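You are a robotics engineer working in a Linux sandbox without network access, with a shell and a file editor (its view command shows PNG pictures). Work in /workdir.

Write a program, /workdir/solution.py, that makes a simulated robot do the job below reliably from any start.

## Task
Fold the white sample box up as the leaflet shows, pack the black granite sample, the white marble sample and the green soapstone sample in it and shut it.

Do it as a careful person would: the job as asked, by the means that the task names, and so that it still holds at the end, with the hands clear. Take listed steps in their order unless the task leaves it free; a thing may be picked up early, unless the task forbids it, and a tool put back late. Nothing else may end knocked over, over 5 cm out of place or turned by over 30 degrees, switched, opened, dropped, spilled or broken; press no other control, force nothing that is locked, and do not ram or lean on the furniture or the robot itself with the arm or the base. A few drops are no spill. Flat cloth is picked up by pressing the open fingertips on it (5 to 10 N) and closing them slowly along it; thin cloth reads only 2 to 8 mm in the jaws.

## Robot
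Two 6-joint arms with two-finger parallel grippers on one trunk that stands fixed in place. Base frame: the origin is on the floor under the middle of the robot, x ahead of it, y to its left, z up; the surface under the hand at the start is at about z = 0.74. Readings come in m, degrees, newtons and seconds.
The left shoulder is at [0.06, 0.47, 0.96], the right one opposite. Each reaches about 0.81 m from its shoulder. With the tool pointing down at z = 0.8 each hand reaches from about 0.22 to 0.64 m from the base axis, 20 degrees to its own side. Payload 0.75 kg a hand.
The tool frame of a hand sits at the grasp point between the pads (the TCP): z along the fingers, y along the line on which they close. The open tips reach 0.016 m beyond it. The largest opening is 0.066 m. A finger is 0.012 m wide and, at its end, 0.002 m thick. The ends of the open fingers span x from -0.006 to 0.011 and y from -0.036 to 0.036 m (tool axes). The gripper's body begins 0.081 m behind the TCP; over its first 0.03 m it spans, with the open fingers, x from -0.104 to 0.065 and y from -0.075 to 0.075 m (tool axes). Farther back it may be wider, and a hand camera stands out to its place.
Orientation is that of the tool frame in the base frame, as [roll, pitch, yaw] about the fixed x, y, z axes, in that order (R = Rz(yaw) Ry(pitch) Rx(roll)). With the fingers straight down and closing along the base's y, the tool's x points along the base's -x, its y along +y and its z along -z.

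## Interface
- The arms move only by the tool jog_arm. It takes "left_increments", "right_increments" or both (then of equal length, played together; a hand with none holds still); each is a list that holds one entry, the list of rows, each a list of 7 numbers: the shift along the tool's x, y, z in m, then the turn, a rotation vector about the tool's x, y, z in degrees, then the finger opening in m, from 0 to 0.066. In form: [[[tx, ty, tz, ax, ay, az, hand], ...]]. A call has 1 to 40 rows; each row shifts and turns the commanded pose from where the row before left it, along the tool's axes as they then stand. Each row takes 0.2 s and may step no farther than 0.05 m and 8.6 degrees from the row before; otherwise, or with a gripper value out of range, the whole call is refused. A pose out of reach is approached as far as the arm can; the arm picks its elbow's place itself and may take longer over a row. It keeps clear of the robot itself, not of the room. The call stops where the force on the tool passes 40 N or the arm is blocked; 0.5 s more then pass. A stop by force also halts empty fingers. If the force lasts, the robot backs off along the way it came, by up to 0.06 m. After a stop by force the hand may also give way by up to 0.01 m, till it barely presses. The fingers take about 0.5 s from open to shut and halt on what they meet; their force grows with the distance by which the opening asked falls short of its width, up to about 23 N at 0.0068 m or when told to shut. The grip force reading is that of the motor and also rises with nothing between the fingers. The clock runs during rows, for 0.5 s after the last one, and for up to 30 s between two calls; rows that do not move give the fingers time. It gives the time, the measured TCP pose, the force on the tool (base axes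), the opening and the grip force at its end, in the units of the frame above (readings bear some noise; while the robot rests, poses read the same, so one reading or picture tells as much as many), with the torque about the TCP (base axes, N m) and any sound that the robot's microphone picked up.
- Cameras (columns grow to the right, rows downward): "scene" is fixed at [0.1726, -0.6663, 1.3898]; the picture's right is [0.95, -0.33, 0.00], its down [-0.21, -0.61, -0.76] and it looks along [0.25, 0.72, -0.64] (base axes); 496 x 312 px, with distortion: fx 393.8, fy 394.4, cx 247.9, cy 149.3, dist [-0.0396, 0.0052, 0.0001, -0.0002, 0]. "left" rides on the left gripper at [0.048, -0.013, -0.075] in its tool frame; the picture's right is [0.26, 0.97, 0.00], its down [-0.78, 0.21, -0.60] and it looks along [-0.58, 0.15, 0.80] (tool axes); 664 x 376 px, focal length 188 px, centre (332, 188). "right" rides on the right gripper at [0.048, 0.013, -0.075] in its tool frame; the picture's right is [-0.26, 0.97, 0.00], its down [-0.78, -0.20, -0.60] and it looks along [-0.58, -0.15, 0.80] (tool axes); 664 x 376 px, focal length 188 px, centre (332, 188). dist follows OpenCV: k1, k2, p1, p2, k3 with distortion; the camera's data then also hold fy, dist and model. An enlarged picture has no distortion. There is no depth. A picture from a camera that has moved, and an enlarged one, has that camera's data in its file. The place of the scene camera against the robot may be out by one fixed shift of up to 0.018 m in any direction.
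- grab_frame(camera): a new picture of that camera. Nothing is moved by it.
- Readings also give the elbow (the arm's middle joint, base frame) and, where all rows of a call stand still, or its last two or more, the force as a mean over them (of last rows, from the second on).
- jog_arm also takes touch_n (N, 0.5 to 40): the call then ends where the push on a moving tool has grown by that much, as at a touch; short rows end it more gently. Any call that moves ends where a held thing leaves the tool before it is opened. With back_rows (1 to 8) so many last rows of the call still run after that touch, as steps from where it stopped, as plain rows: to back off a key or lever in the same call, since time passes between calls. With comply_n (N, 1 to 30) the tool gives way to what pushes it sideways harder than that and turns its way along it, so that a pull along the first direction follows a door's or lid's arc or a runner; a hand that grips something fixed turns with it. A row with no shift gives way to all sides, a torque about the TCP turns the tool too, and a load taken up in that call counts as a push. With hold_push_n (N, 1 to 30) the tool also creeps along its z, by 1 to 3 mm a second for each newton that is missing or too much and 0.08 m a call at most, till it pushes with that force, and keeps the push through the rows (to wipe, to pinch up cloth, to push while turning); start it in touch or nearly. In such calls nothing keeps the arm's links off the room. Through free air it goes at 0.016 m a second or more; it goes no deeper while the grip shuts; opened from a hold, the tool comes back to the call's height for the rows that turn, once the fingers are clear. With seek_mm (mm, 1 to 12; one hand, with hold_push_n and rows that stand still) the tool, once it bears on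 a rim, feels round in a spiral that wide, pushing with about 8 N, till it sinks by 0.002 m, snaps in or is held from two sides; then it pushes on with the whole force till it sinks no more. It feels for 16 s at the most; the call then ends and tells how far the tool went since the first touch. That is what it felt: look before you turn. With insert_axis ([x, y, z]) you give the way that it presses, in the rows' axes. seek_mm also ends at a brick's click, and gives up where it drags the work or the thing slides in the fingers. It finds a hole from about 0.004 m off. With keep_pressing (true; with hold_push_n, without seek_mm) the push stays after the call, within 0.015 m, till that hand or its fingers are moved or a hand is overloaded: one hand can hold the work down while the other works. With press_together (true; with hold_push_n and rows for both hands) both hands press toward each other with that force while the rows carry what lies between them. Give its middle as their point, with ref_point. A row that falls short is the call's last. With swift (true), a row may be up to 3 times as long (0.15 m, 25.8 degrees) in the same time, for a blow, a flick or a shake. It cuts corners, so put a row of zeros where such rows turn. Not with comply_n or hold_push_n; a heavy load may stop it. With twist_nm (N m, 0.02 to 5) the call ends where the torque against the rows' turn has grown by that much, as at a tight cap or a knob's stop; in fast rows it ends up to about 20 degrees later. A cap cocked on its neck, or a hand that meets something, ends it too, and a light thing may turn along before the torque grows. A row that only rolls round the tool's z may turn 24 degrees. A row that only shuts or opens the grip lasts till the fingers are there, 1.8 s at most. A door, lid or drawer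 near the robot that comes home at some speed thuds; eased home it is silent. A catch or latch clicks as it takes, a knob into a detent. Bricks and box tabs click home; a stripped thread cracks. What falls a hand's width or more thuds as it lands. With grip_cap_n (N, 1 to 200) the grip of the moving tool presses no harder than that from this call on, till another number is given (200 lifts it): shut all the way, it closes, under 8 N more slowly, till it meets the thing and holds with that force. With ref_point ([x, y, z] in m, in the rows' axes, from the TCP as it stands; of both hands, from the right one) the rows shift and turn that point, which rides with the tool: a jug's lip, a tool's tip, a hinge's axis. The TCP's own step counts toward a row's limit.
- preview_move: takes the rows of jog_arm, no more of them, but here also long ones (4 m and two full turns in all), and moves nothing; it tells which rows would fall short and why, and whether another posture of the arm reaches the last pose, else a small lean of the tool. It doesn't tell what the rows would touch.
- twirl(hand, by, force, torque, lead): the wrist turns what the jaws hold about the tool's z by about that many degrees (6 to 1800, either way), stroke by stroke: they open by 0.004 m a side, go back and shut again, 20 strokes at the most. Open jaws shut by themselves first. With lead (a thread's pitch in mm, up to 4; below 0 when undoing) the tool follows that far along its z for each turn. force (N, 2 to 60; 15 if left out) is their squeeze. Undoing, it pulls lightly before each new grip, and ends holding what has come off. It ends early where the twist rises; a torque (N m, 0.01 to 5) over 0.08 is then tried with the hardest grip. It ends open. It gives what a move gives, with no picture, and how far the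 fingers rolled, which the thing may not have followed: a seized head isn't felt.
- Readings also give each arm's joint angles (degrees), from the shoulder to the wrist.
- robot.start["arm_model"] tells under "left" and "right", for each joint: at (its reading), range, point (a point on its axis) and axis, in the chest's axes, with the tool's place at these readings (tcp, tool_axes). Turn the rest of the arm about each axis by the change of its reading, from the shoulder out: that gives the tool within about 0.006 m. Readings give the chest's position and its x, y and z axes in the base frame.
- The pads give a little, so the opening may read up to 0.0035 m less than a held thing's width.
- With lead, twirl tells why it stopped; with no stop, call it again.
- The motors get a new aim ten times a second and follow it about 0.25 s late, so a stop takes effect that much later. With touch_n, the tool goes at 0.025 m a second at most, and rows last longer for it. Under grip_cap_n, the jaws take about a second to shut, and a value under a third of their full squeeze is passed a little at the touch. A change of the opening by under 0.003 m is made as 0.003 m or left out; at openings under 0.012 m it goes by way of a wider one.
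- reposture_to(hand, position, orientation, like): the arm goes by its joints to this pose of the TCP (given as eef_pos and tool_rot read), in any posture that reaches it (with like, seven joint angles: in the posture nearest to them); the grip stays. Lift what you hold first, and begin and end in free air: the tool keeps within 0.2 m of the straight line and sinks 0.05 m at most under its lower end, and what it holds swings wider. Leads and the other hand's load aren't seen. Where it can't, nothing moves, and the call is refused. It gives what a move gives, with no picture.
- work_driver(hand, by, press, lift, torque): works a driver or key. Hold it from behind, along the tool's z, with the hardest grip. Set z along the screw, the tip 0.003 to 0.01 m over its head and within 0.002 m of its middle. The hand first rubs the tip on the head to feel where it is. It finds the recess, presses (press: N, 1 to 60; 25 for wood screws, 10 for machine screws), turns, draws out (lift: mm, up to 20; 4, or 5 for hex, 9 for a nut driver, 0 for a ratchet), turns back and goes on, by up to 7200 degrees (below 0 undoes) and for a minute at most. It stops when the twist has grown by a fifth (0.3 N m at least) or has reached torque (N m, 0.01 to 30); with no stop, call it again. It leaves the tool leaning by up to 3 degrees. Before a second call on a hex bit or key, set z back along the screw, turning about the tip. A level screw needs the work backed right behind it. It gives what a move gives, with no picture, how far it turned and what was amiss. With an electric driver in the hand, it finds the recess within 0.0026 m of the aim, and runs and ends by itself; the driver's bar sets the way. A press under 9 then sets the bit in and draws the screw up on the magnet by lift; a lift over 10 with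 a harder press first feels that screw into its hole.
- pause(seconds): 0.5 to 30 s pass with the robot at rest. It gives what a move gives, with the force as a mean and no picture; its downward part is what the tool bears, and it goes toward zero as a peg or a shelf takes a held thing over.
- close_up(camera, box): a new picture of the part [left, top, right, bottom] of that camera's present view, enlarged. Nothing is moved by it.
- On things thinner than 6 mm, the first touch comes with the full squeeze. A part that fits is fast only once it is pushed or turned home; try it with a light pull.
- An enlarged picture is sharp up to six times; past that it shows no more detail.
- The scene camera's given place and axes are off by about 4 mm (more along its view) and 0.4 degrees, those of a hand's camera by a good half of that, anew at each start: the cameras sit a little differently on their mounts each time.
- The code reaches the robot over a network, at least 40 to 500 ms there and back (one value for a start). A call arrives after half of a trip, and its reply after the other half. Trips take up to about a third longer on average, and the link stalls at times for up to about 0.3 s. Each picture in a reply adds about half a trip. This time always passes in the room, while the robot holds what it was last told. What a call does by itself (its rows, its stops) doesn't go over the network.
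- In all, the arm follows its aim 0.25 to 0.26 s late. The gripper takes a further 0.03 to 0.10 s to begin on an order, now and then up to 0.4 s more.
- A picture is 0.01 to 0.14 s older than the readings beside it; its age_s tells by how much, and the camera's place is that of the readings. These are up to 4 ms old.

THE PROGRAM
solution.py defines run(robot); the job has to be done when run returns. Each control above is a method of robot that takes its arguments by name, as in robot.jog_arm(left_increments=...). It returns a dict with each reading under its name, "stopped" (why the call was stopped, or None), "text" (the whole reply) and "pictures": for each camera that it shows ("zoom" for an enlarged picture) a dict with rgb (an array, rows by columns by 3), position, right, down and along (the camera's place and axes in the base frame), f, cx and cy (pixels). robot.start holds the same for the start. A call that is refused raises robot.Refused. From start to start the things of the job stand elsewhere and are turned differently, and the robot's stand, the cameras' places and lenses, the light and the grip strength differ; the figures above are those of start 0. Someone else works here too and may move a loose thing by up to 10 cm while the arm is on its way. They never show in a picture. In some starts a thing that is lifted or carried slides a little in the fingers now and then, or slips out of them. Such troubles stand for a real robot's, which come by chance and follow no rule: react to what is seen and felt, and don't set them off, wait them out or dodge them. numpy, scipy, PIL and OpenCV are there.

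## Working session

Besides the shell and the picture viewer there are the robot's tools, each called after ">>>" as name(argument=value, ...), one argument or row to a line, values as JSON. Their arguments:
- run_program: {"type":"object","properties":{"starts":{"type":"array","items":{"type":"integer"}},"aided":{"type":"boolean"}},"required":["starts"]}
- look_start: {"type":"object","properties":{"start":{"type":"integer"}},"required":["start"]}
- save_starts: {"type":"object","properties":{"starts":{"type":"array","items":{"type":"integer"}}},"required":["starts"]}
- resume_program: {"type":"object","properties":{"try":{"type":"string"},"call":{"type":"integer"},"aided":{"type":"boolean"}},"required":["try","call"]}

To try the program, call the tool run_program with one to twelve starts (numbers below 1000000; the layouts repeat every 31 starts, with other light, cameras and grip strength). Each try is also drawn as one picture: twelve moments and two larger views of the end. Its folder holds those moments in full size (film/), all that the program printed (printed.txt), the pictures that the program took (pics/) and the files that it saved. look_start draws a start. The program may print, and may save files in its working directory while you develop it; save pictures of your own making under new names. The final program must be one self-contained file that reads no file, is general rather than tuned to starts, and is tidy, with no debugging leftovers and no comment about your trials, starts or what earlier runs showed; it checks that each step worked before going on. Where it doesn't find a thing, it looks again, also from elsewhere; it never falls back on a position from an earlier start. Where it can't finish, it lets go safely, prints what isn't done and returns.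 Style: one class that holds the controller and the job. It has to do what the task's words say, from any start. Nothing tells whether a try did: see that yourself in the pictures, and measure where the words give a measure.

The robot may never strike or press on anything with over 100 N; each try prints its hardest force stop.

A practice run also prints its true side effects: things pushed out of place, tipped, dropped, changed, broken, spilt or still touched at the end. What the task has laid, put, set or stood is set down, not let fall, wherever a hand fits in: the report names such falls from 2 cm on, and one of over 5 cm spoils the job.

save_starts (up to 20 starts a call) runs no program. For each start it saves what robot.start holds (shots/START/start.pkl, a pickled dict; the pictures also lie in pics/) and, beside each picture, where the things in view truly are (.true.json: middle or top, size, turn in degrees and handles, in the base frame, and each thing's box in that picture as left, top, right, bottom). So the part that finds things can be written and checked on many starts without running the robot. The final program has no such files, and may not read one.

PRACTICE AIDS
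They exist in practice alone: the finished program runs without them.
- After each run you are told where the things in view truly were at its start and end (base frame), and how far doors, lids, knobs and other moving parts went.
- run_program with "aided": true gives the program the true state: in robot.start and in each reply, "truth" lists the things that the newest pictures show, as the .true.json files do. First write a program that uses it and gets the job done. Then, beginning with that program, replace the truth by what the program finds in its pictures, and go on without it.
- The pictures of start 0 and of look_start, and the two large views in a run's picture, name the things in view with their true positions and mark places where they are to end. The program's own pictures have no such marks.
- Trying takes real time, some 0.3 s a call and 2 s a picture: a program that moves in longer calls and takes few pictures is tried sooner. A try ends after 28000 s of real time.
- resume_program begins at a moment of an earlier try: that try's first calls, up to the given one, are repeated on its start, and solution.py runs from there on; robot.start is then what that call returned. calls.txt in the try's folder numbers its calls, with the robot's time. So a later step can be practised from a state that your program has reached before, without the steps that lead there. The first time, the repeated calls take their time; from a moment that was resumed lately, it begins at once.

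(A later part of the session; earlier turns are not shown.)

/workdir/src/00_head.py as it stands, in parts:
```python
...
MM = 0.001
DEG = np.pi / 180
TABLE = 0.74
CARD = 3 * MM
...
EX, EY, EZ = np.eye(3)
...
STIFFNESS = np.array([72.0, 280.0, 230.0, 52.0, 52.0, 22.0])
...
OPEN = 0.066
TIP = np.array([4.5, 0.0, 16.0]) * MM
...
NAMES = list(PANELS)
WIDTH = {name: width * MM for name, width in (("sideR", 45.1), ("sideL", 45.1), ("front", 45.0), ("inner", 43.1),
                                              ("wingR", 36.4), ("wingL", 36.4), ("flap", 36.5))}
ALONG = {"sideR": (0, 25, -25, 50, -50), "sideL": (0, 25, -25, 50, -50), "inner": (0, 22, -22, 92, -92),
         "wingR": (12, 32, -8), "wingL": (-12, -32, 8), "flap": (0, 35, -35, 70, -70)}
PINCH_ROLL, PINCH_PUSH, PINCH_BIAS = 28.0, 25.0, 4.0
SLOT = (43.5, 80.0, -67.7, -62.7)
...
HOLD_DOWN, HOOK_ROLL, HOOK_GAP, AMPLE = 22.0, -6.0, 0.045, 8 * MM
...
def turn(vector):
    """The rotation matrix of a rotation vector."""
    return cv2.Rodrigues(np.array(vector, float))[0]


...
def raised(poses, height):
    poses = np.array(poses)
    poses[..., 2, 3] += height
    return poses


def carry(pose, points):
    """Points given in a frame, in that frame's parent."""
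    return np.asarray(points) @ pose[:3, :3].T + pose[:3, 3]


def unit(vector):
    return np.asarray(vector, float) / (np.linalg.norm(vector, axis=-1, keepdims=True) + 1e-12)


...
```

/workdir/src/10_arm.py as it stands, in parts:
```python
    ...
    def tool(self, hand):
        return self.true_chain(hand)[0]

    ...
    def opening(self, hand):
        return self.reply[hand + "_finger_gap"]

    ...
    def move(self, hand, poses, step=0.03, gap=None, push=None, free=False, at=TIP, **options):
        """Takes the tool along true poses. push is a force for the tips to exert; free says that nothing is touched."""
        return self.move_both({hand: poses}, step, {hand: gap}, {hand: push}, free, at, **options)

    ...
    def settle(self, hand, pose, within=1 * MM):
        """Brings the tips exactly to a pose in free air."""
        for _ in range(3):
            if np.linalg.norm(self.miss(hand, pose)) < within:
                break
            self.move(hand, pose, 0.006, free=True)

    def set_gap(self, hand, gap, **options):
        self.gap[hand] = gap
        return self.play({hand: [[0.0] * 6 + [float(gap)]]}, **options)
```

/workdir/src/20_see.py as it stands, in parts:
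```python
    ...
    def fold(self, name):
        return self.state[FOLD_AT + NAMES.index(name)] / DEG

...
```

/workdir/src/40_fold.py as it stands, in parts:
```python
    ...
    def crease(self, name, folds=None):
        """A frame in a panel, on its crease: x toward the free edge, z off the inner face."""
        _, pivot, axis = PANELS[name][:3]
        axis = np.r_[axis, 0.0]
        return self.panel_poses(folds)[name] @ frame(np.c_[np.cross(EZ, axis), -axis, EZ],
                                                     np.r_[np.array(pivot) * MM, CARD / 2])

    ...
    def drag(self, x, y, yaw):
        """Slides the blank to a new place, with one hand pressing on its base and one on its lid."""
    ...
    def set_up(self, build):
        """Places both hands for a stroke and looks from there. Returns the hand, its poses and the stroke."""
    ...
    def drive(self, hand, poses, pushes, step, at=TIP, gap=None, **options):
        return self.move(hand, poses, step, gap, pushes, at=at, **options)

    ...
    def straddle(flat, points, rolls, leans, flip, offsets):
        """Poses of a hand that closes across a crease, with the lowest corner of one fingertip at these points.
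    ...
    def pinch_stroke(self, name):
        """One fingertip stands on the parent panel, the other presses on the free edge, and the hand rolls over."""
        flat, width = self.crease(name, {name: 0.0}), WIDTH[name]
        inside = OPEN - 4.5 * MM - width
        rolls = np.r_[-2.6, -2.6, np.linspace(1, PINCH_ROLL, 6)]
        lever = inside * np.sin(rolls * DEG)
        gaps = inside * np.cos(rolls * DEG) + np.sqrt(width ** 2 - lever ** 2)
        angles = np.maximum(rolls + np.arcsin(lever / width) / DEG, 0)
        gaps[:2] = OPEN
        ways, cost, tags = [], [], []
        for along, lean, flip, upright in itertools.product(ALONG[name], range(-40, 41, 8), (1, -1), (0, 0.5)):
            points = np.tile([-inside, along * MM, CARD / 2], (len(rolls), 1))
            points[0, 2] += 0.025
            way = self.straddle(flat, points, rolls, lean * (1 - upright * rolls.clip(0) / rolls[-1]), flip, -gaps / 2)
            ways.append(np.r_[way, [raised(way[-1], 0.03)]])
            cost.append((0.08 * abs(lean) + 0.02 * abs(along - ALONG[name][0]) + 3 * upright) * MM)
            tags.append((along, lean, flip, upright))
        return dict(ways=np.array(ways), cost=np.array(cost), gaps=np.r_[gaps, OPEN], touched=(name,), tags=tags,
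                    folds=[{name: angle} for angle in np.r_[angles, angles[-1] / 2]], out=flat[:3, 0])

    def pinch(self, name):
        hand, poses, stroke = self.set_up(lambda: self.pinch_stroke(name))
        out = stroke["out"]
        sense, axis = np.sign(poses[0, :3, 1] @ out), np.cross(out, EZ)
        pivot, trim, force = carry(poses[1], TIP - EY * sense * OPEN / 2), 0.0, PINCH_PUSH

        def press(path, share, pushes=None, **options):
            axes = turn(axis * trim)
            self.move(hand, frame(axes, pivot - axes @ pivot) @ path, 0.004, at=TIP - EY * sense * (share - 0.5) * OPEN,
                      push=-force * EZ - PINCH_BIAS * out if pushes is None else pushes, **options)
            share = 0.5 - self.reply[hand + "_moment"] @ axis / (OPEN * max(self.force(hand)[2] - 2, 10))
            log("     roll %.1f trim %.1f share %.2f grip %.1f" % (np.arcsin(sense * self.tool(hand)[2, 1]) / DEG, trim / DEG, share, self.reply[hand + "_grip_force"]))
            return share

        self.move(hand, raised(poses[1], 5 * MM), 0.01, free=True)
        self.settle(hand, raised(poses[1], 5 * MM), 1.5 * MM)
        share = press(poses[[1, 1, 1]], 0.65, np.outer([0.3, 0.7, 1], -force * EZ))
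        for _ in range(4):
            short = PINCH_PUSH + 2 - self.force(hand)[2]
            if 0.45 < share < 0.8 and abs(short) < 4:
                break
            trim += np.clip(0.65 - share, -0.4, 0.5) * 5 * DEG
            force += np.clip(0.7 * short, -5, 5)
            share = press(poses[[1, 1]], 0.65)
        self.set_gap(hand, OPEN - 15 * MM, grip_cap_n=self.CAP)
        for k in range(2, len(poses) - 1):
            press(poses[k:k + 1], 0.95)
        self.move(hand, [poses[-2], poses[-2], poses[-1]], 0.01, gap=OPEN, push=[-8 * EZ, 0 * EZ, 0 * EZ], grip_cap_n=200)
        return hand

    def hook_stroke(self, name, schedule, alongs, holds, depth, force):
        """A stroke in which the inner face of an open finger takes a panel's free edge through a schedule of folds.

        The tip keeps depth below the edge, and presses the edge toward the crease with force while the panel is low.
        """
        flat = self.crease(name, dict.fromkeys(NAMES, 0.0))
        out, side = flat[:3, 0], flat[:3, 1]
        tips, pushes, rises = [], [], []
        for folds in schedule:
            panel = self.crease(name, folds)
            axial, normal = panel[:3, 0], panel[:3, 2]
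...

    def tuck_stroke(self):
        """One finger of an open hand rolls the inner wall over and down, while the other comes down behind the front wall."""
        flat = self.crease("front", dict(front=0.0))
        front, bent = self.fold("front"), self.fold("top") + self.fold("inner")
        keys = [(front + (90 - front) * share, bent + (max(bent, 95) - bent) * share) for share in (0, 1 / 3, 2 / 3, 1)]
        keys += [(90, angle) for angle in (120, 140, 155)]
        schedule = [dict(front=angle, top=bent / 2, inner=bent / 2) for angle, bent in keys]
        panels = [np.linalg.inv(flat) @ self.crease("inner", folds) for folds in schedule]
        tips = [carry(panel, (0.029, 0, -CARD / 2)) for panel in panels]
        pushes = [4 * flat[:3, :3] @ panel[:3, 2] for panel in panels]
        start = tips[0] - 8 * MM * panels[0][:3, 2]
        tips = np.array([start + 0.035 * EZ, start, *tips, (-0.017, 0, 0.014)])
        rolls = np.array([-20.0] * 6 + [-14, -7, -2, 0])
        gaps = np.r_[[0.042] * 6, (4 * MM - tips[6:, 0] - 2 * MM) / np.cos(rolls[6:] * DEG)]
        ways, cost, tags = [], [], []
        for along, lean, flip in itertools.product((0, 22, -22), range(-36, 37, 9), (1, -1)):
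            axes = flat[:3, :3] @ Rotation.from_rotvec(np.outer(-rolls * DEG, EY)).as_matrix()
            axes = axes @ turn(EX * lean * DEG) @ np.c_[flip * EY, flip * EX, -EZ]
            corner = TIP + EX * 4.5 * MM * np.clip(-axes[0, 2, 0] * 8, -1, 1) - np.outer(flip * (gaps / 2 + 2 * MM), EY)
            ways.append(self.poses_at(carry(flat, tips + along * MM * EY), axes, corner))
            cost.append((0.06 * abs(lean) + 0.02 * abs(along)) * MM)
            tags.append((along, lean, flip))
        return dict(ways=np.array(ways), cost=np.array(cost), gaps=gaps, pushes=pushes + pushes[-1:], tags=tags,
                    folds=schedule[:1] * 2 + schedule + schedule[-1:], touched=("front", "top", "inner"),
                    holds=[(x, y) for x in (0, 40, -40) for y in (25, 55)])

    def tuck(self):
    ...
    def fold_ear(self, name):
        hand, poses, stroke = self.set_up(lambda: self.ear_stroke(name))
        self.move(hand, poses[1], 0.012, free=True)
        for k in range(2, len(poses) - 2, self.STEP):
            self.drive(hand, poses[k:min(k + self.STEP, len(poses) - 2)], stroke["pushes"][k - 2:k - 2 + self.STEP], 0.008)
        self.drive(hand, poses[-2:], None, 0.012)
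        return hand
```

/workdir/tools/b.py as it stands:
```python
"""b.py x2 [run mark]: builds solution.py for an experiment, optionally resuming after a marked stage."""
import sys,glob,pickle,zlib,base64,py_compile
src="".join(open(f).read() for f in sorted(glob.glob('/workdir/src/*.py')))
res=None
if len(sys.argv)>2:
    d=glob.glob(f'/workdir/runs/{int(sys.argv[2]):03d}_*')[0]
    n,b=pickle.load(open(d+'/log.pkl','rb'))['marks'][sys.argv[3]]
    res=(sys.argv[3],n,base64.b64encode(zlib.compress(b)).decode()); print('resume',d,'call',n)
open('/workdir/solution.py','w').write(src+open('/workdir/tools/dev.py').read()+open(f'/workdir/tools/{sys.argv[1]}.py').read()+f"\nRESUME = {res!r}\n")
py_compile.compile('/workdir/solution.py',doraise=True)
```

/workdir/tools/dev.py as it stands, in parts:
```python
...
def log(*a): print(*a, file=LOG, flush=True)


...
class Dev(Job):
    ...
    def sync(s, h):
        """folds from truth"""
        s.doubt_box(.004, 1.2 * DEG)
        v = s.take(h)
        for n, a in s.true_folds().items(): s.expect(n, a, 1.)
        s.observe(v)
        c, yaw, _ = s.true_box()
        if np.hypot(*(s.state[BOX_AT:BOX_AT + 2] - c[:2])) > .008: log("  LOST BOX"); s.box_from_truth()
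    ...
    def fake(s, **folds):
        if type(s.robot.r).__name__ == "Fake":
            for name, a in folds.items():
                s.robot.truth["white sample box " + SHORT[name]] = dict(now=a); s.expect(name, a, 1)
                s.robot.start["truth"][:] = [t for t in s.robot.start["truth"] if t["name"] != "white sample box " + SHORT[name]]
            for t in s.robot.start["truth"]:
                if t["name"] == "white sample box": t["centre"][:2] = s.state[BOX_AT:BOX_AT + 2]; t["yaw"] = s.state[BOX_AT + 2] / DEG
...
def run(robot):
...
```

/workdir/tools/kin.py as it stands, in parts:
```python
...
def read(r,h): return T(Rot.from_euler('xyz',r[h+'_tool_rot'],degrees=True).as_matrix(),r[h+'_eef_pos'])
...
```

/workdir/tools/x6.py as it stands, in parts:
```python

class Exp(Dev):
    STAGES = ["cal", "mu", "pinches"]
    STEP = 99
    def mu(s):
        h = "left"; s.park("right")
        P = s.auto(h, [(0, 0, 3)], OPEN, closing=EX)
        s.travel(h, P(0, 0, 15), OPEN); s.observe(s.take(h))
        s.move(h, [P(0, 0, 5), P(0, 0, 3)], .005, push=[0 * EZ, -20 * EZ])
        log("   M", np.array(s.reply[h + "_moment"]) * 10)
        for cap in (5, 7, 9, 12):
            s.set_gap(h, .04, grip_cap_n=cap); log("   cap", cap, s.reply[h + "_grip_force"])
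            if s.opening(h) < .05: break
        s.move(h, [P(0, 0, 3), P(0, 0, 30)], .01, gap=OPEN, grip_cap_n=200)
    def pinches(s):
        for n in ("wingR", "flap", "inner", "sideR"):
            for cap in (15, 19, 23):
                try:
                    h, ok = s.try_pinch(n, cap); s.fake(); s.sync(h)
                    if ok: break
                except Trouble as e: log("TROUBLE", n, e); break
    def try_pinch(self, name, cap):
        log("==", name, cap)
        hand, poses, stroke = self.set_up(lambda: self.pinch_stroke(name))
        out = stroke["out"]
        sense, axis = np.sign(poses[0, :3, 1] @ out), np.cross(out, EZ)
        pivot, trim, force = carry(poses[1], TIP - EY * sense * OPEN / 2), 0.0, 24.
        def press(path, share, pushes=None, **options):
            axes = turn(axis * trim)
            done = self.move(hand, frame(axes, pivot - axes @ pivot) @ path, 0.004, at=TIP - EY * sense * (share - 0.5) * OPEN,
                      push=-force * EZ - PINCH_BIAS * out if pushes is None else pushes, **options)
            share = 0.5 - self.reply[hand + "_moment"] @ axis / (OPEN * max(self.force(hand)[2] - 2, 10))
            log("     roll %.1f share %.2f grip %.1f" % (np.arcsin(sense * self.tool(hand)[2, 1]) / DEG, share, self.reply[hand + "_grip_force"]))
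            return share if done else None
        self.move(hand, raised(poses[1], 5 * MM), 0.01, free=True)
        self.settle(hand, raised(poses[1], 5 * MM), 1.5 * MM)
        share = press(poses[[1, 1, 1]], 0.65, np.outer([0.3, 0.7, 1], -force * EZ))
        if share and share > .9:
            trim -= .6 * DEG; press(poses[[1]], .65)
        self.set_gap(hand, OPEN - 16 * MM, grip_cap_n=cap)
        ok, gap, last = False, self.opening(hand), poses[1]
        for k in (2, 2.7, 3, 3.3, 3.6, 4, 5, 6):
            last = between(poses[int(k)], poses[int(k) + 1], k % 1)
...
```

```bash
cd /workdir
python3 - <<'EOF'
p='src/40_fold.py'; s=open(p).read()
a=s.index("    def pinch(self, name):"); b=s.index("    def tuck_stroke(")
s=s[:a]+'''    def pinch(self, name):
        """Gives a flat panel its first bend, so that its edge stays off the table."""
        hand, poses, stroke = self.set_up(lambda: self.pinch_stroke(name))
        across = EY * np.sign(poses[0, :3, 1] @ stroke["out"]) * OPEN
        push, reached = -PINCH_PUSH * EZ - PINCH_BIAS * stroke["out"], poses[1]
        self.move(hand, raised(poses[1], 5 * MM), 0.01, free=True)
        self.settle(hand, raised(poses[1], 5 * MM), 1.5 * MM)
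        self.move(hand, poses[[1, 1, 1]], 0.004, push=np.outer([0.3, 0.7, 1], push * EZ), at=TIP - 0.15 * across)
        self.set_gap(hand, OPEN - 14 * MM, grip_cap_n=PINCH_GRIP)
        for part, step in ((poses[2:5], 0.0009), (poses[5:-1], 0.0016)):
            log("     roll %.1f grip %.1f" % (np.arcsin(unit(across) @ self.tool(hand)[2, :3]) / DEG, self.reply[hand + "_grip_force"]))
            if self.reply[hand + "_grip_force"] < 3:
                break
            done = self.move(hand, part, step, self.opening(hand) - 10 * MM, push, at=TIP - 0.45 * across)
            reached = part[-1] if done else self.tool(hand)
        log("     roll %.1f grip %.1f" % (np.arcsin(unit(across) @ self.tool(hand)[2, :3]) / DEG, self.reply[hand + "_grip_force"]))
        self.move(hand, [reached, reached, raised(reached, 0.03)], 0.01, OPEN, [-8 * EZ, 0 * EZ, 0 * EZ], grip_cap_n=200)
        return hand

    def hook_stroke(self, name, schedule, alongs, holds):
        """A stroke in which the inner face of an open finger takes a panel's free edge through a schedule of folds."""
        flat = self.crease(name, dict.fromkeys(NAMES, 0.0))
        out, side = flat[:3, 0], flat[:3, 1]
        first = np.clip(self.edge_height(name, schedule[0]) - 1 * MM, 3 * MM, HOOK_DEPTH)
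        tips, pushes, rises = [], [], []
        for folds in schedule:
            panel = self.crease(name, folds)
            axial, normal = panel[:3, 0], panel[:3, 2]
            rise = (np.arctan2(axial[2], axial @ out) / DEG + 90) % 360 - 90
            down = axial if rise > 90 + HOOK_ROLL else turn(side * -HOOK_ROLL * DEG) @ EZ
            tips.append(carry(panel, (WIDTH[name], 0, -CARD / 2)) - np.interp(rise, (45, 80), (first, HOOK_DEPTH)) * down)
            share = np.interp(rise, (45, 65), (1, 0))
            pushes.append(normal * (3 + 2 * share) - share * HOOK_PUSH * unit(axial + out))
            rises.append(rise)
        start = tips[0] + 6 * MM * out
        tips = np.array([start + 0.035 * EZ, start + 4 * MM * EZ, start - 2 * MM * out, *tips,
                         tips[-1] + 0.03 * EZ - 8 * MM * normal])
        rises = np.array(rises[:1] * 3 + rises + rises[-1:])
        gaps = np.interp(rises, (60, 115, 165), (HOOK_GAP, 0.028, 0.012))
        ways, cost, tags = [], [], []
        for along, lean, flip, late in itertools.product(alongs, range(-45, 46, 9), (1, -1), (0, -15, 15)):
            rolls = HOOK_ROLL + late * np.clip((rises - 90) / 30, 0, 1)
            ways.append(self.straddle(flat, carry(np.linalg.inv(flat), tips) + along * MM * EY, rolls, lean, flip, gaps / 2))
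            cost.append((0.06 * abs(lean) + 0.02 * abs(along - alongs[0]) + 0.05 * abs(late)) * MM)
            tags.append((along, lean, flip, late))
        return dict(ways=np.array(ways), cost=np.array(cost), gaps=gaps, pushes=pushes, holds=holds,
                    folds=schedule[:1] * 3 + schedule + schedule[-1:], touched=(name,), out=out, tags=tags)

    def edge_height(self, name, folds=None):
        return carry(self.crease(name, folds), (WIDTH[name], 0, -CARD / 2))[2] - TABLE

    def lift_stroke(self, name, now=None):
        """The stroke that folds a panel whose edge is off the table."""
        now = now or {panel: self.fold(panel) for panel in (name, "front", "top")}
        end = 1 if name[-1] == "R" else -1
        if name == "inner":
            bent = now["top"] + now["inner"]
            keys = [(angle, bent + (max(bent, 24) - bent) * min(1, (angle - now["front"]) / 20))
                    for angle in np.linspace(now["front"], 88, 8)] + [(90, 60), (90, 90), (90, 112)]
            schedule = [dict(front=angle, top=bent / 2, inner=bent / 2) for angle, bent in keys]
            return self.hook_stroke(name, schedule, (0, 22, -22), [(x, y) for x in (0, 40, -40) for y in (-5, 20)])
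        schedule = [{name: angle} for angle in np.linspace(now[name], 146 if "side" in name else 176, 11)]
        if "side" in name:
            holds = [(end * x, y) for x in (10, -25) for y in (-40, 0, 40)]
        elif "wing" in name:
            holds = [(end * x, y) for x in (10, -25) for y in (135, 165, 200)]
        else:
            holds = [(x, y) for x in (0, 40, -40, 70, -70) for y in (172, 195)]
        return self.hook_stroke(name, schedule, ALONG[name], holds)

    def hook(self, name):
        """Folds a panel by its raised edge, well past the angle at which it is to rest."""
        hand, poses, stroke = self.set_up(lambda: self.lift_stroke(name))
        at = TIP + EY * np.sign(poses[0, :3, 1] @ stroke["out"]) * HOOK_GAP / 2
        self.move(hand, poses[1], 0.01, free=True)
        self.move(hand, poses[[2, 3, 3]], 0.004, push=np.outer([0, 0.5, 1], -HOOK_PUSH * stroke["out"]), at=at)
        for k in range(4, len(poses) - 1, self.STEP):
            e = min(k + self.STEP, len(poses) - 1)
            self.drive(hand, poses[k:e], stroke["pushes"][k - 3:e - 3], 0.005, at, stroke["gaps"][k:e])
        self.drive(hand, poses[-1], None, 0.012)
        return hand

'''+s[b:]
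s=s.replace("rolls = np.r_[-2.6, -2.6, np.linspace(1, PINCH_ROLL, 6)]",'rolls = np.r_[-2.8, -2.8, 1, 6, 12, np.linspace(12, 33 if name == "inner" else 26, 4)[1:]]')
open(p,'w').write(s)
p='src/00_head.py'; s=open(p).read()
s=s.replace('PINCH_ROLL, PINCH_PUSH, PINCH_BIAS = 28.0, 25.0, 4.0','PINCH_PUSH, PINCH_BIAS, PINCH_GRIP = 22.0, 3.5, 15.0\nHOOK_DEPTH, HOOK_PUSH = 11 * MM, 5.0')
open(p,'w').write(s)
open('tools/x7.py','w').write('''

class Exp(Dev):
    STAGES = ["cal", "moved", "sides", "ears", "wall", "tucked", "wings"]
    STEP = 3
    def moved(s):
        s.drag(.405, .04, 172 * DEG); s.fake(); s.sync("left")
    def stand(s, name, least):
        for attempt in range(4):
            log("==", name, s.edge_height(name) / MM)
            if s.fold(name) > least: break
            if s.edge_height(name) < .0065:
                h = s.pinch(name); s.fake(**{name: 13})
            else:
                h = s.hook(name); s.fake(**(dict(front=47, top=25, inner=25) if name == "inner" else {name: least + 10}))
            s.sync(h)
    def sides(s):
        s.stand("sideL", 62); s.stand("sideR", 62)
    def ears(s):
        s.STEP = 99
        for n in ("front earR", "front earL", "back earL", "back earR"):
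            h = s.fold_ear(n); s.fake(**{n: 78}); s.sync(h)
    def wall(s):
        s.STEP = 1
        s.stand("inner", 20)
    def tucked(s):
        s.STEP = 1
        h = s.tuck(); s.fake(front=90, top=90, inner=90); s.sync(h)
    def wings(s):
        s.STEP = 3
        for n in ("wingL", "wingR", "flap"):
            try: s.stand(n, 80)
            except Trouble as e: log("TROUBLE", e)
''')
EOF
python3 tools/b.py x7 26 moved && time python3 tools/fake.py 26 && grep -E "choose|TROUB|==" /tmp/log.txt | cut -c1-150
```

```text
resume /workdir/runs/026_start26 call 27
MARK sides 74
MARK ears 109
MARK wall 139
MARK tucked 159
MARK wings 217
== sideL 0.005138335273380257
  choose right (-50, 24, -1, 0) room 11.2 False False
== sideL 10.183737453730467
  choose right (-25, 36, 1, 0) room 8.5 [ 25. -40.   3.] [  0.   0. -10.]
== sideL 43.92912339334909
== sideR 0.14289955420399014
  choose left (0, 0, -1, 0) room 22.6 False False
== sideR 10.183737453730467
  choose left (0, 0, -1, 0) room 9.7 [-25.  40.   3.] [ 2.9 -3.5 -8.9]
== sideR 43.92912339334909
  choose left [  0.   0. -10.] room 15.7 [-25.  40.   3.] [ 2.9 -3.5 -8.9]
  choose left [-3.1  1.9 -9.3] room 9.7 [60. 40.  3.] [-2.  -0.5 -9.8]
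  choose right [-2.5 -0.6 -9.7] room 12.0 [ 60. -40.   3.] [-2.  -0.5 -9.8]
  choose right [  0.   0. -10.] room 10.7 [-10. -40.   3.] [-0.9  4.  -9.1]
== inner 0.013083037393779584
  choose left (0, 0, 1, 0) room 18.2 False False
== inner 9.759675206855944
  choose left (22, -9, 1, 0) room 8.8 [-40.  20.   3.] [-0.6 -6.1 -7.9]
== inner 83.9347496861479
  choose left (0, 0, 1) room 10.2 [ 0. 55.  3.] [-1.  -4.4 -8.9]
== wingL 0.06353223714872236
  choose right (-12, 0, -1, 0) room 22.6 False False
== wingL 8.226663280938906
  choose right (-12, 0, -1, 0) room 8.6 [ 25. 135.   3.] [-2.5  1.5 -9.6]
== wingL 37.899999999999935
== wingR 0.06353223714872236
  choose right (-8, 24, 1, 0) room 7.8 False False
== wingR 8.226663280938906
  choose left (12, 45, -1, 0) room -3.2 [-25. 200.   3.] [ 2.9 -3.5 -8.9]
TROUBLE the hands have no room to work on the box
== flap 0.0
  choose right (0, 0, -1, 0) room 22.6 False False
== flap 8.249158386373301
  choose right (35, 0, -1, 0) room 8.8 [ 70. 172.   3.] [-2.5  1.5 -9.6]
== flap 38.000000000000036
real	0m16.734s
user	0m23.344s
sys	0m0.361s
```

```bash
cd /workdir && sed -i 's/((poses\[2:5\], 0.0009), (poses\[5:-1\], 0.0016))/((poses[2:5], 0.0006), (poses[5:-1], 0.0009))/' src/40_fold.py && python3 - <<'EOF'
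p='tools/x7.py'; s=open(p).read()
s=s.replace('''        for n in ("wingL", "wingR", "flap"):
''','''        for n in ("wingL", "flap", "wingR"):
            if n == "wingR": s.drag(.46, .08, 180 * DEG); s.fake(); s.sync("left")
''')
open(p,'w').write(s)
EOF
python3 tools/b.py x7 26 moved && python3 tools/fake.py 26 && grep -E "choose|TROUB|==" /tmp/log.txt | tail -6 | cut -c1-150
```

```text
resume /workdir/runs/026_start26 call 27
MARK sides 74
MARK ears 109
MARK wall 139
MARK tucked 159
MARK wings 235
== flap 38.000000000000036
== wingR 0.06353223714872236
  choose right (12, 0, 1, 0) room 22.6 False False
== wingR 8.226663280938906
  choose right (12, 0, 1, 0) room 12.8 [-25. 135.   3.] [-1.9  5.8 -7.9]
== wingR 37.899999999999935
```

>>> resume_program(
  try="026_start26",
  call=27,
  aided=true,
)

```text
start 26: the program ran to its end; ended at 667 s after 288 calls; force stops 2, the hardest at 46 N; side effects: sample box lid is still touched; picture: runs/029_start26/film.png
truly, at the start (base frame, m): white sample box middle [0.445, 0.015, 0.741], turned 162.0 degrees; black granite sample middle [0.326, 0.271, 0.749], turned -24.0 degrees; white sample box inside top [0.444, 0.013, 0.743], turned 162.0 degrees; white marble sample middle [0.517, 0.353, 0.749], turned 175.0 degrees; green soapstone sample middle [0.361, -0.307, 0.749], turned -71.0 degrees; white sample box right front ear middle [0.348, 0.149, 0.741], turned to -0.0 degrees (shut 90.0, open 0.0); white sample box right back ear middle [0.288, -0.032, 0.741], turned to 0.0 degrees (shut 90.0, open 0.0); white sample box back wall middle [0.415, -0.075, 0.741], turned to -0.0 degrees (shut 90.0, open 0.0); white sample box right lid wing middle [0.268, -0.122, 0.741], turned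 to 0.0 degrees (shut 90.0, open 0.0); white sample box lid middle [0.387, -0.159, 0.741], turned to -0.0 degrees (shut 90.0, open 0.0); white sample box inner wall middle [0.491, 0.153, 0.741], turned to 0.0 degrees (shut 90.0, open 0.0); white sample box wall top middle [0.483, 0.129, 0.741], turned to -0.0 degrees (shut 90.0, open 0.0); white sample box front wall middle [0.475, 0.104, 0.741], turned to -0.0 degrees (shut 90.0, open 0.0); white sample box right side middle [0.317, 0.057, 0.741], turned to 0.0 degrees (shut 90.0, open 0.0); white sample box lid flap middle [0.36, -0.239, 0.741], turned to 0.0 degrees (shut 90.0, open 0.0); white sample box left lid wing middle [0.503, -0.201, 0.741], turned to 0.0 degrees (shut 90.0, open 0.0)
truly, at the end (base frame, m): white sample box middle [0.458, 0.081, 0.742], turned 171.0 degrees; black granite sample middle [0.324, 0.272, 0.749], turned -27.0 degrees; white sample box inside top [0.458, 0.079, 0.743], turned 171.0 degrees; white marble sample middle [0.517, 0.353, 0.749], turned 175.0 degrees; green soapstone sample middle [0.361, -0.307, 0.749], turned -71.0 degrees; white sample box back wall middle [0.443, -0.012, 0.741], turned to -0.1 degrees (shut 90.0, open 0.0); white sample box right lid wing middle [0.324, -0.086, 0.758], turned to 90.8 degrees (shut 90.0, open 0.0); white sample box lid middle [0.43, -0.1, 0.741], turned to 0.1 degrees (shut 90.0, open 0.0); white sample box left back ear middle [0.547, -0.013, 0.773], turned to 66.6 degrees (shut 90.0, open 0.0); white sample box lid flap middle [0.419, -0.165, 0.76], turned to 91.1 degrees (shut 90.0, open 0.0); white sample box right back ear middle [0.348, 0.022, 0.773], turned to 74.7 degrees (shut 90.0, open 0.0); white sample box left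 lid wing middle [0.551, -0.122, 0.745], turned to 10.4 degrees (shut 90.0, open 0.0); white sample box left side middle [0.58, 0.062, 0.761], turned to 59.9 degrees (shut 90.0, open 0.0); white sample box right side middle [0.338, 0.1, 0.762], turned to 63.3 degrees (shut 90.0, open 0.0); white sample box left front ear middle [0.569, 0.143, 0.774], turned to 67.3 degrees (shut 90.0, open 0.0); white sample box front wall middle [0.473, 0.174, 0.742], turned to 0.1 degrees (shut 90.0, open 0.0)
truly, parts that move: white sample box right front ear turns from 90 (shut) to 0 (open) degrees: -0 at the start, -5.3 to 0.8 on the way, 0.8 at the end; white sample box right back ear turns from 90 (shut) to 0 (open) degrees: 0 at the start, -5.3 to 142.4 on the way, 74.7 at the end; white sample box back wall turns from 90 (shut) to 0 (open) degrees: -0 at the start, -0.1 to 0.1 on the way, -0.1 at the end; white sample box right lid wing turns from 90 (shut) to 0 (open) degrees: 0 at the start, 0 to 172 on the way, 90.8 at the end; white sample box lid turns from 90 (shut) to 0 (open) degrees: -0 at the start, -0.1 to 0.1 on the way, 0.1 at the end; white sample box inner wall turns from 90 (shut) to 0 (open) degrees: 0 at the start, 0 to 16.2 on the way, 3.6 at the end; white sample box wall top turns from 90 (shut) to 0 (open) degrees: -0 at the start, -0 to 56.4 on the way, 27.9 at the end; white sample box front wall turns from 90 (shut) to 0 (open) degrees: -0 at the start, -0.1 to 2.4 on the way, 0.1 at the end
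MARK sides 96
MARK ears 136
MARK wall 200
MARK tucked 221
MARK wings 315
```

```bash
cd /workdir; cat > tools/lg.sh <<'EOF'
#!/bin/bash
# compact log: lg.sh run[_startS] [from] [to]
r=$1; [[ $r == *_* ]] && d=/workdir/runs/$(printf %03d ${r%_*})_start${r#*_} || d=$(ls -d /workdir/runs/$(printf %03d $r)_* | head -1)
sed -E 's/^([0-9]+) t[0-9]+ [a-zA-Z_]+:[0-9]+ (move|drive)?/\1/; s/\{.*//; s/ \(the readings.*//; s/the force on the tool passed its limit/F/' $d/log.txt | awk -v a=${2:-0} -v b=${3:-99999} '$1+0>0{n=$1+0} n>=a&&n<=b' | grep -E "=|choose|roll|!!|TROUB|LOST|box |drive|#" | sed 's/  */ /g' | cut -c1-150
EOF
tools/lg.sh 29 0 136
```

```text
== sideL 0.005138335273380257
 choose right (-50, 24, -1, 0) room 11.2 False False
28travel L tip 161,-263,213 miss 2,0,-1 F -7,3,-0 g0.0 box 419,39,167 
34set_gap R tip -129,48,4 miss -1,2,0 F -4,-5,22 g57.7 box 421,39,167 
 roll -2.7 grip 14.4
35 R tip -125,51,11 miss -1,6,-0 F -12,-9,16 g52.0 sideL=17.0 box 416,38,166 
 roll 11.8 grip 9.2
36 R tip -121,53,15 miss 0,7,-3 F -10,-9,15 g39.8 sideL=1.8 box 411,38,166 
 roll 25.6 grip 0.1
37 R tip -118,47,41 miss 3,1,-7 F -6,-10,-6 g65.8 box 406,41,166 
== sideL 1.366407150580895
 choose right (-50, 24, -1, 0) room 11.2 False False
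44set_gap R tip -129,48,4 miss -1,2,1 F -0,-1,23 g59.3 box 408,41,166 
 roll -2.6 grip 14.0
45 R tip -127,51,11 miss -2,5,-0 F -13,-10,17 g52.0 sideL=18.0 box 405,40,165 
 roll 11.5 grip 9.1
46 R tip -123,53,15 miss -2,7,-3 F -11,-9,15 g40.8 sideL=3.9 box 401,40,165 
 roll 25.7 grip 0.0
47 R tip -119,47,41 miss 2,1,-7 F -4,-9,-6 g65.8 box 395,44,165 
== sideL 2.974601008476463
 choose right (-25, 24, -1, 0) room 7.7 False False
55set_gap R tip -129,22,4 miss -1,1,1 F 0,1,25 g56.7 box 397,44,165 
 roll -2.7 grip 11.3
56 R tip -126,27,10 miss -1,6,-1 F -12,-11,18 g49.4 sideL=18.9 box 391,43,164 
 roll 11.3 grip 6.1
57 R tip -123,30,15 miss -3,9,-2 F -11,-12,14 g43.2 sideL=29.8 box 388,43,163 
 roll 25.3 grip 6.4
58 R tip -119,25,37 miss 2,4,-10 F -6,-8,-6 g66.0 sideL=8.9 box 385,46,163 
== sideL 6.965024381735407
 choose right (-25, 27, -1, 0) room 15.1 [ 25. -40. 3.] [-0.6 2. -9.8]
66 R tip -119,23,32 miss -0,2,-1 F -16,-11,-3 g46.3 sideL=46.0 box 384,46,162 
67 R tip -98,24,37 miss -3,3,-3 F -12,-12,-3 g36.4 sideL=83.5 
68 R tip -83,24,31 miss -4,3,-0 F -9,-10,-0 g22.6 sideL=126.9 
69 R tip -83,24,26 miss -7,3,1 F -8,-7,5 g17.9 sideL=135.2 front earL=-1.4 back earL=-1.4 
70 R tip -85,26,54 miss -6,5,-8 F -2,-1,-5 g17.7 sideL=70.0 
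== sideR 0.302342966320146
 choose left (-50, 0, -1, 0) room 10.4 False False
72 L tip 25,-44,21 miss 2,-2,-7 F -2,2,-6 g0.0 box 385,45,162 
78set_gap L tip 128,-52,2 miss -0,-2,0 F 5,-6,25 g58.5 box 383,45,162 
 roll -2.8 grip 14.0
79 L tip 127,-51,10 miss 2,-1,0 F 15,-7,28 g57.2 sideR=19.4 
 roll 11.9 grip 14.8
80 L tip 122,-50,16 miss 1,-0,0 F 19,-9,31 g55.1 sideR=37.3 box 384,45,162 
 roll 25.8 grip 14.2
81 L tip 124,-50,19 miss 2,0,-27 F -2,1,4 g64.7 sideR=13.8 box 386,43,162 !! stopped in row 2 (left hand): F at 42 N
== sideR 11.050352019771337
 choose left (-25, 36, -1, 0) room 10.2 [-25. 40. 3.] [ 0. 0. -10.]
83travel L tip 151,-251,213 miss 2,3,-1 F -7,1,1 g65.8 box 387,43,162 
89 L tip 132,-22,6 miss -1,-0,-0 F 10,-1,4 g45.5 sideR=13.0 
90 L tip 120,-21,27 miss 4,0,-5 F 8,0,-5 g46.3 sideR=43.6 
91 L tip 98,-20,39 miss 4,1,-1 F 12,-2,3 g35.6 sideR=84.4 
92 L tip 81,-20,31 miss 2,1,-1 F 9,-2,5 g21.8 sideR=129.5 
93 L tip 78,-20,27 miss 2,1,2 F 10,-4,13 g18.5 sideR=138.0 front earR=-5.3 back earR=-5.3 
94 L tip 82,-20,59 miss 2,2,-3 F -5,3,-6 g17.7 sideR=71.9 front earR=-0.8 back earR=-0.8 
== sideR 44.05208082960055
 choose left [ 0. 0. -10.] room 8.2 [-10. 40. 3.] [ 0.6 -2. -9.8]
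99 R tip -10,42,5 miss -0,2,2 F 2,6,21 g0.0 box 387,42,162 
103 L tip 96,-63,32 miss 2,-16,-3 F 7,-8,3 g0.0 sideR=123.4 front earR=0.5 
104 L tip 86,-57,68 miss 3,-3,-6 F 1,1,-5 g0.0 sideR=71.9 
 choose left [-3.2 1.7 -9.3] room 9.5 [60. 40. 3.] [-1.3 -2.6 -9.6]
113 L tip -98,-45,36 miss 0,-1,0 F 11,-5,2 g0.0 sideL=60.8 front earL=139.1 box 388,42,162 
114 L tip -86,-55,65 miss 2,-2,-9 F -1,-0,-5 g0.0 front earL=71.2 
 choose right [-2.5 -0.8 -9.7] room 9.0 [ 60. -40. 3.] [-2.6 1.3 -9.6]
116 R tip 60,40,28 miss -1,1,-0 F 1,-4,-4 g0.0 box 388,43,162 
123 R tip -105,44,37 miss -0,-0,0 F 8,16,3 g0.0 sideL=59.2 back earL=144.9 
124 R tip -93,53,73 miss 1,1,-5 F -1,-2,-5 g0.0 back earL=74.7 
 choose right [ 2.5 0.8 -9.7] room 6.0 [-60. -40. 3.] [-0.6 2. -9.8]
133 R tip 99,43,35 miss 2,-2,0 F 3,17,2 g0.0 sideR=64.4 back earR=142.4 
134 R tip 85,53,68 miss -1,0,-6 F -0,0,-5 g0.0 sideR=63.3 back earR=75.2 
== inner 0.9180766077675484
 choose left (0, 0, 1, 0) room 17.8 False False
```

```bash
cd /workdir && tools/lg.sh 29 137 | grep -v "travel"
```

```text
 roll -2.5 grip 13.9
145 L tip 0,-135,9 miss 0,-0,-0 F 8,-9,24 g59.8 top=10.7 inner=10.3 
 roll 12.4 grip 13.6
146 L tip -0,-132,18 miss -0,-3,-1 F 14,-13,27 g53.3 top=27.4 inner=16.2 box 388,42,162 
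 roll 32.5 grip 7.5
147 L tip 2,-131,43 miss 2,-2,-6 F -5,4,-5 g66.0 top=7.4 inner=0.9 box 388,41,162 
== inner 7.023419520841734
 choose left (22, -9, 1, 0) room 8.2 [-40. 20. 3.] [-0.1 -6.1 -7.9]
155 L tip 17,-142,3 miss -1,1,-1 F 8,-9,5 g46.0 top=6.1 
156 L tip 17,-132,31 miss -0,5,-1 F 0,-7,-5 g46.0 front=2.4 top=25.2 inner=13.2 
157 L tip 21,-114,49 miss 3,10,-4 F -1,-5,-8 g45.5 top=51.1 inner=15.1 
158 L tip 22,-99,64 miss 4,12,-2 F 0,-1,-4 g45.0 front=0.7 top=21.8 inner=1.8 
== inner 20.77398294964361
 choose left (22, -9, 1, 0) room 7.3 [-40.9 19.8 3. ] [-0.1 -6.1 -7.9]
171 L tip 19,-137,12 miss 2,2,0 F 8,-7,4 g46.0 inner=3.0 
172 L tip 22,-119,31 miss 4,15,-1 F -2,-4,-8 g45.5 front=2.4 top=45.4 inner=11.0 box 389,41,163 
173 L tip 24,-112,45 miss 7,11,-4 F 0,-4,-10 g45.5 top=55.5 inner=13.3 
174 L tip 21,-99,63 miss 4,11,-1 F -0,-0,-5 g45.0 front=0.8 top=25.6 inner=2.2 
== inner 24.22427972363106
 choose left (22, -9, 1, 0) room 7.2 [-41. 20.2 3. ] [-0.1 -6.1 -7.9]
187 L tip 18,-134,16 miss 1,5,1 F 7,-6,4 g45.5 top=29.8 inner=4.3 
188 L tip 22,-116,32 miss 5,16,-2 F -2,-4,-8 g45.5 front=2.4 top=50.1 inner=10.6 
189 L tip 22,-113,46 miss 5,8,-5 F -0,-4,-8 g45.5 top=56.4 inner=12.3 
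190 L tip 21,-100,65 miss 3,8,-1 F -1,-0,-5 g42.4 front=0.8 top=27.6 inner=2.2 
 choose left (0, 0, 1) room 9.9 [-40. 55. 3.] [-0.7 -4.5 -8.9]
207 L tip -1,-173,8 miss -1,2,5 F 14,-2,13 g41.3 top=17.5 inner=0.7 
208 L tip 2,-162,9 miss 2,9,-1 F 1,-0,-5 g41.6 top=21.3 
209 L tip 5,-133,44 miss 5,8,-7 F -1,-2,-7 g41.9 front=2.3 top=36.8 inner=5.7 
210 L tip 5,-89,57 miss 5,6,-4 F 10,-3,1 g41.6 front=0.9 top=28.3 inner=3.6 
== wingL 0.06353223714872236
 choose right (-12, 0, -1, 0) room 22.6 False False
228set_gap R tip -115,196,1 miss -0,1,-1 F -1,-0,24 g60.3 box 398,39,164 
 roll -2.6 grip 13.8
229 R tip -110,196,8 miss 2,1,-1 F -8,-6,14 g48.9 wingL=2.7 box 397,40,163 
 roll 11.8 grip 0.1
 roll 11.8 grip 0.1
230 R tip -110,195,37 miss 2,-0,-2 F -1,1,-6 g66.0 box 394,42,163 
== wingL 1.8246885009465252
 choose right (-12, 0, -1, 0) room 22.6 False False
236set_gap R tip -116,194,2 miss -1,-1,-0 F 2,3,24 g59.5 box 397,41,163 
 roll -2.7 grip 13.8
237 R tip -112,196,9 miss -1,1,-0 F -10,-8,12 g51.7 wingL=22.7 box 394,42,162 
 roll 12.1 grip 7.4
238 R tip -106,196,13 miss 2,1,-3 F -8,-7,9 g40.3 wingL=5.7 box 393,42,162 
 roll 25.4 grip 0.0
239 R tip -109,195,45 miss -1,0,-1 F -0,1,-6 g66.0 box 390,44,161 
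== wingL 3.720191099064407
 choose right (-12, 0, -1, 0) room 22.6 False False
247set_gap R tip -115,196,2 miss 0,1,-0 F -1,1,25 g60.6 box 391,44,161 
 roll -2.6 grip 13.3
248 R tip -113,196,9 miss -1,1,-1 F -10,-6,11 g52.8 wingL=26.5 box 390,45,161 
 roll 12.0 grip 5.3
249 R tip -108,197,13 miss 0,2,-3 F -8,-8,9 g41.6 wingL=7.6 box 388,46,160 
 roll 25.6 grip 0.1
250 R tip -108,196,45 miss 0,1,-1 F 0,1,-5 g65.8 box 384,48,159 
== wingL 4.901112392560192
 choose right (-12, 0, -1, 0) room 22.5 False False
255 R tip -116,196,1 miss -1,1,-0 F -2,-2,25 g65.3 box 384,49,159 
256set_gap R tip -114,195,1 miss 1,0,-1 F -1,-0,26 g59.3 box 385,48,159 
 roll -2.7 grip 13.9
257 R tip -113,196,9 miss -1,1,-1 F -9,-7,12 g52.8 wingL=30.4 box 384,49,159 
 roll 12.0 grip 8.4
258 R tip -106,197,13 miss 2,2,-3 F -6,-6,11 g42.4 wingL=10.4 box 381,51,158 
 roll 25.6 grip 0.1
259 R tip -107,194,45 miss 1,-1,-1 F 1,1,-5 g65.5 box 378,53,157 
== flap 0.34841605728730407
 choose right (0, 0, -1, 0) room 22.8 False False
265set_gap R tip 0,259,2 miss 0,2,1 F -0,1,28 g57.2 box 377,50,157 
 roll -2.8 grip 14.3
266 R tip 0,258,10 miss 0,3,1 F 4,16,29 g55.6 flap=23.5 
 roll 12.0 grip 13.5
267 R tip 0,254,16 miss 0,3,1 F 4,20,31 g52.5 flap=44.9 
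 roll 25.7 grip 14.0
268 R tip -1,256,19 miss -1,5,-26 F -1,2,6 g65.0 flap=17.7 box 378,54,157 !! stopped in row 1 (right hand): F at 46 N
== flap 11.840523978359773
 choose right (35, -9, -1, 0) room 7.9 [ 40. 172. 3.] [ 1.4 6.7 -7.3]
277 R tip -30,249,22 miss 1,5,-4 F 1,6,-8 g43.9 flap=52.9 
278 R tip -31,232,25 miss -0,5,-3 F 3,15,6 g29.6 flap=97.0 
279 R tip -31,222,13 miss -0,2,-1 F 4,10,10 g15.6 flap=158.2 
280 R tip -31,219,8 miss -0,1,2 F 3,9,13 g13.5 flap=172.0 
281 R tip -31,221,42 miss -1,2,-3 F 0,-0,-4 g12.5 flap=91.6 
== flap 39.367449480514956
283 L tip 39,174,21 miss 1,-1,-7 F -10,6,-6 g0.0 box 378,54,157 
287drag L tip -54,-77,4 miss -0,-0,1 F 9,1,17 g0.0 R tip -125,115,3 miss 10,-2,-0 F 13,16,22 g0.0 box 457,80,171 
 LOST BOX
== wingR 0.2978246674940621
 choose right (12, 0, 1, 0) room 22.5 False False
297set_gap R tip 117,196,2 miss 2,1,0 F 2,3,27 g57.7 box 455,80,171 
 roll -2.7 grip 13.8
298 R tip 115,195,9 miss 3,0,-0 F 12,9,26 g56.2 wingR=22.9 
 roll 11.8 grip 13.7
299 R tip 113,195,14 miss 5,0,-1 F 16,11,29 g50.7 wingR=42.9 
 roll 25.9 grip 10.8
300 R tip 108,199,40 miss -0,4,-5 F -0,-0,-4 g65.8 wingR=16.9 box 458,81,171 
== wingR 11.771745650397957
 choose right (12, 0, 1, 0) room 12.1 [-25. 135. 3.] [-0.9 5.8 -8.1]
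309 R tip 107,196,21 miss 5,1,-5 F 4,-0,-6 g43.7 wingR=51.1 
310 R tip 94,194,25 miss 9,-1,-2 F 10,9,5 g29.9 wingR=86.8 
311 R tip 80,194,13 miss 3,-1,0 F 7,6,7 g14.6 wingR=153.6 
312 R tip 76,194,7 miss 0,-1,1 F 4,5,9 g12.5 wingR=172.0 
313 R tip 81,195,40 miss 4,-0,-4 F 0,-2,-5 g12.2 wingR=91.4 
== wingR 37.9516901491711
```

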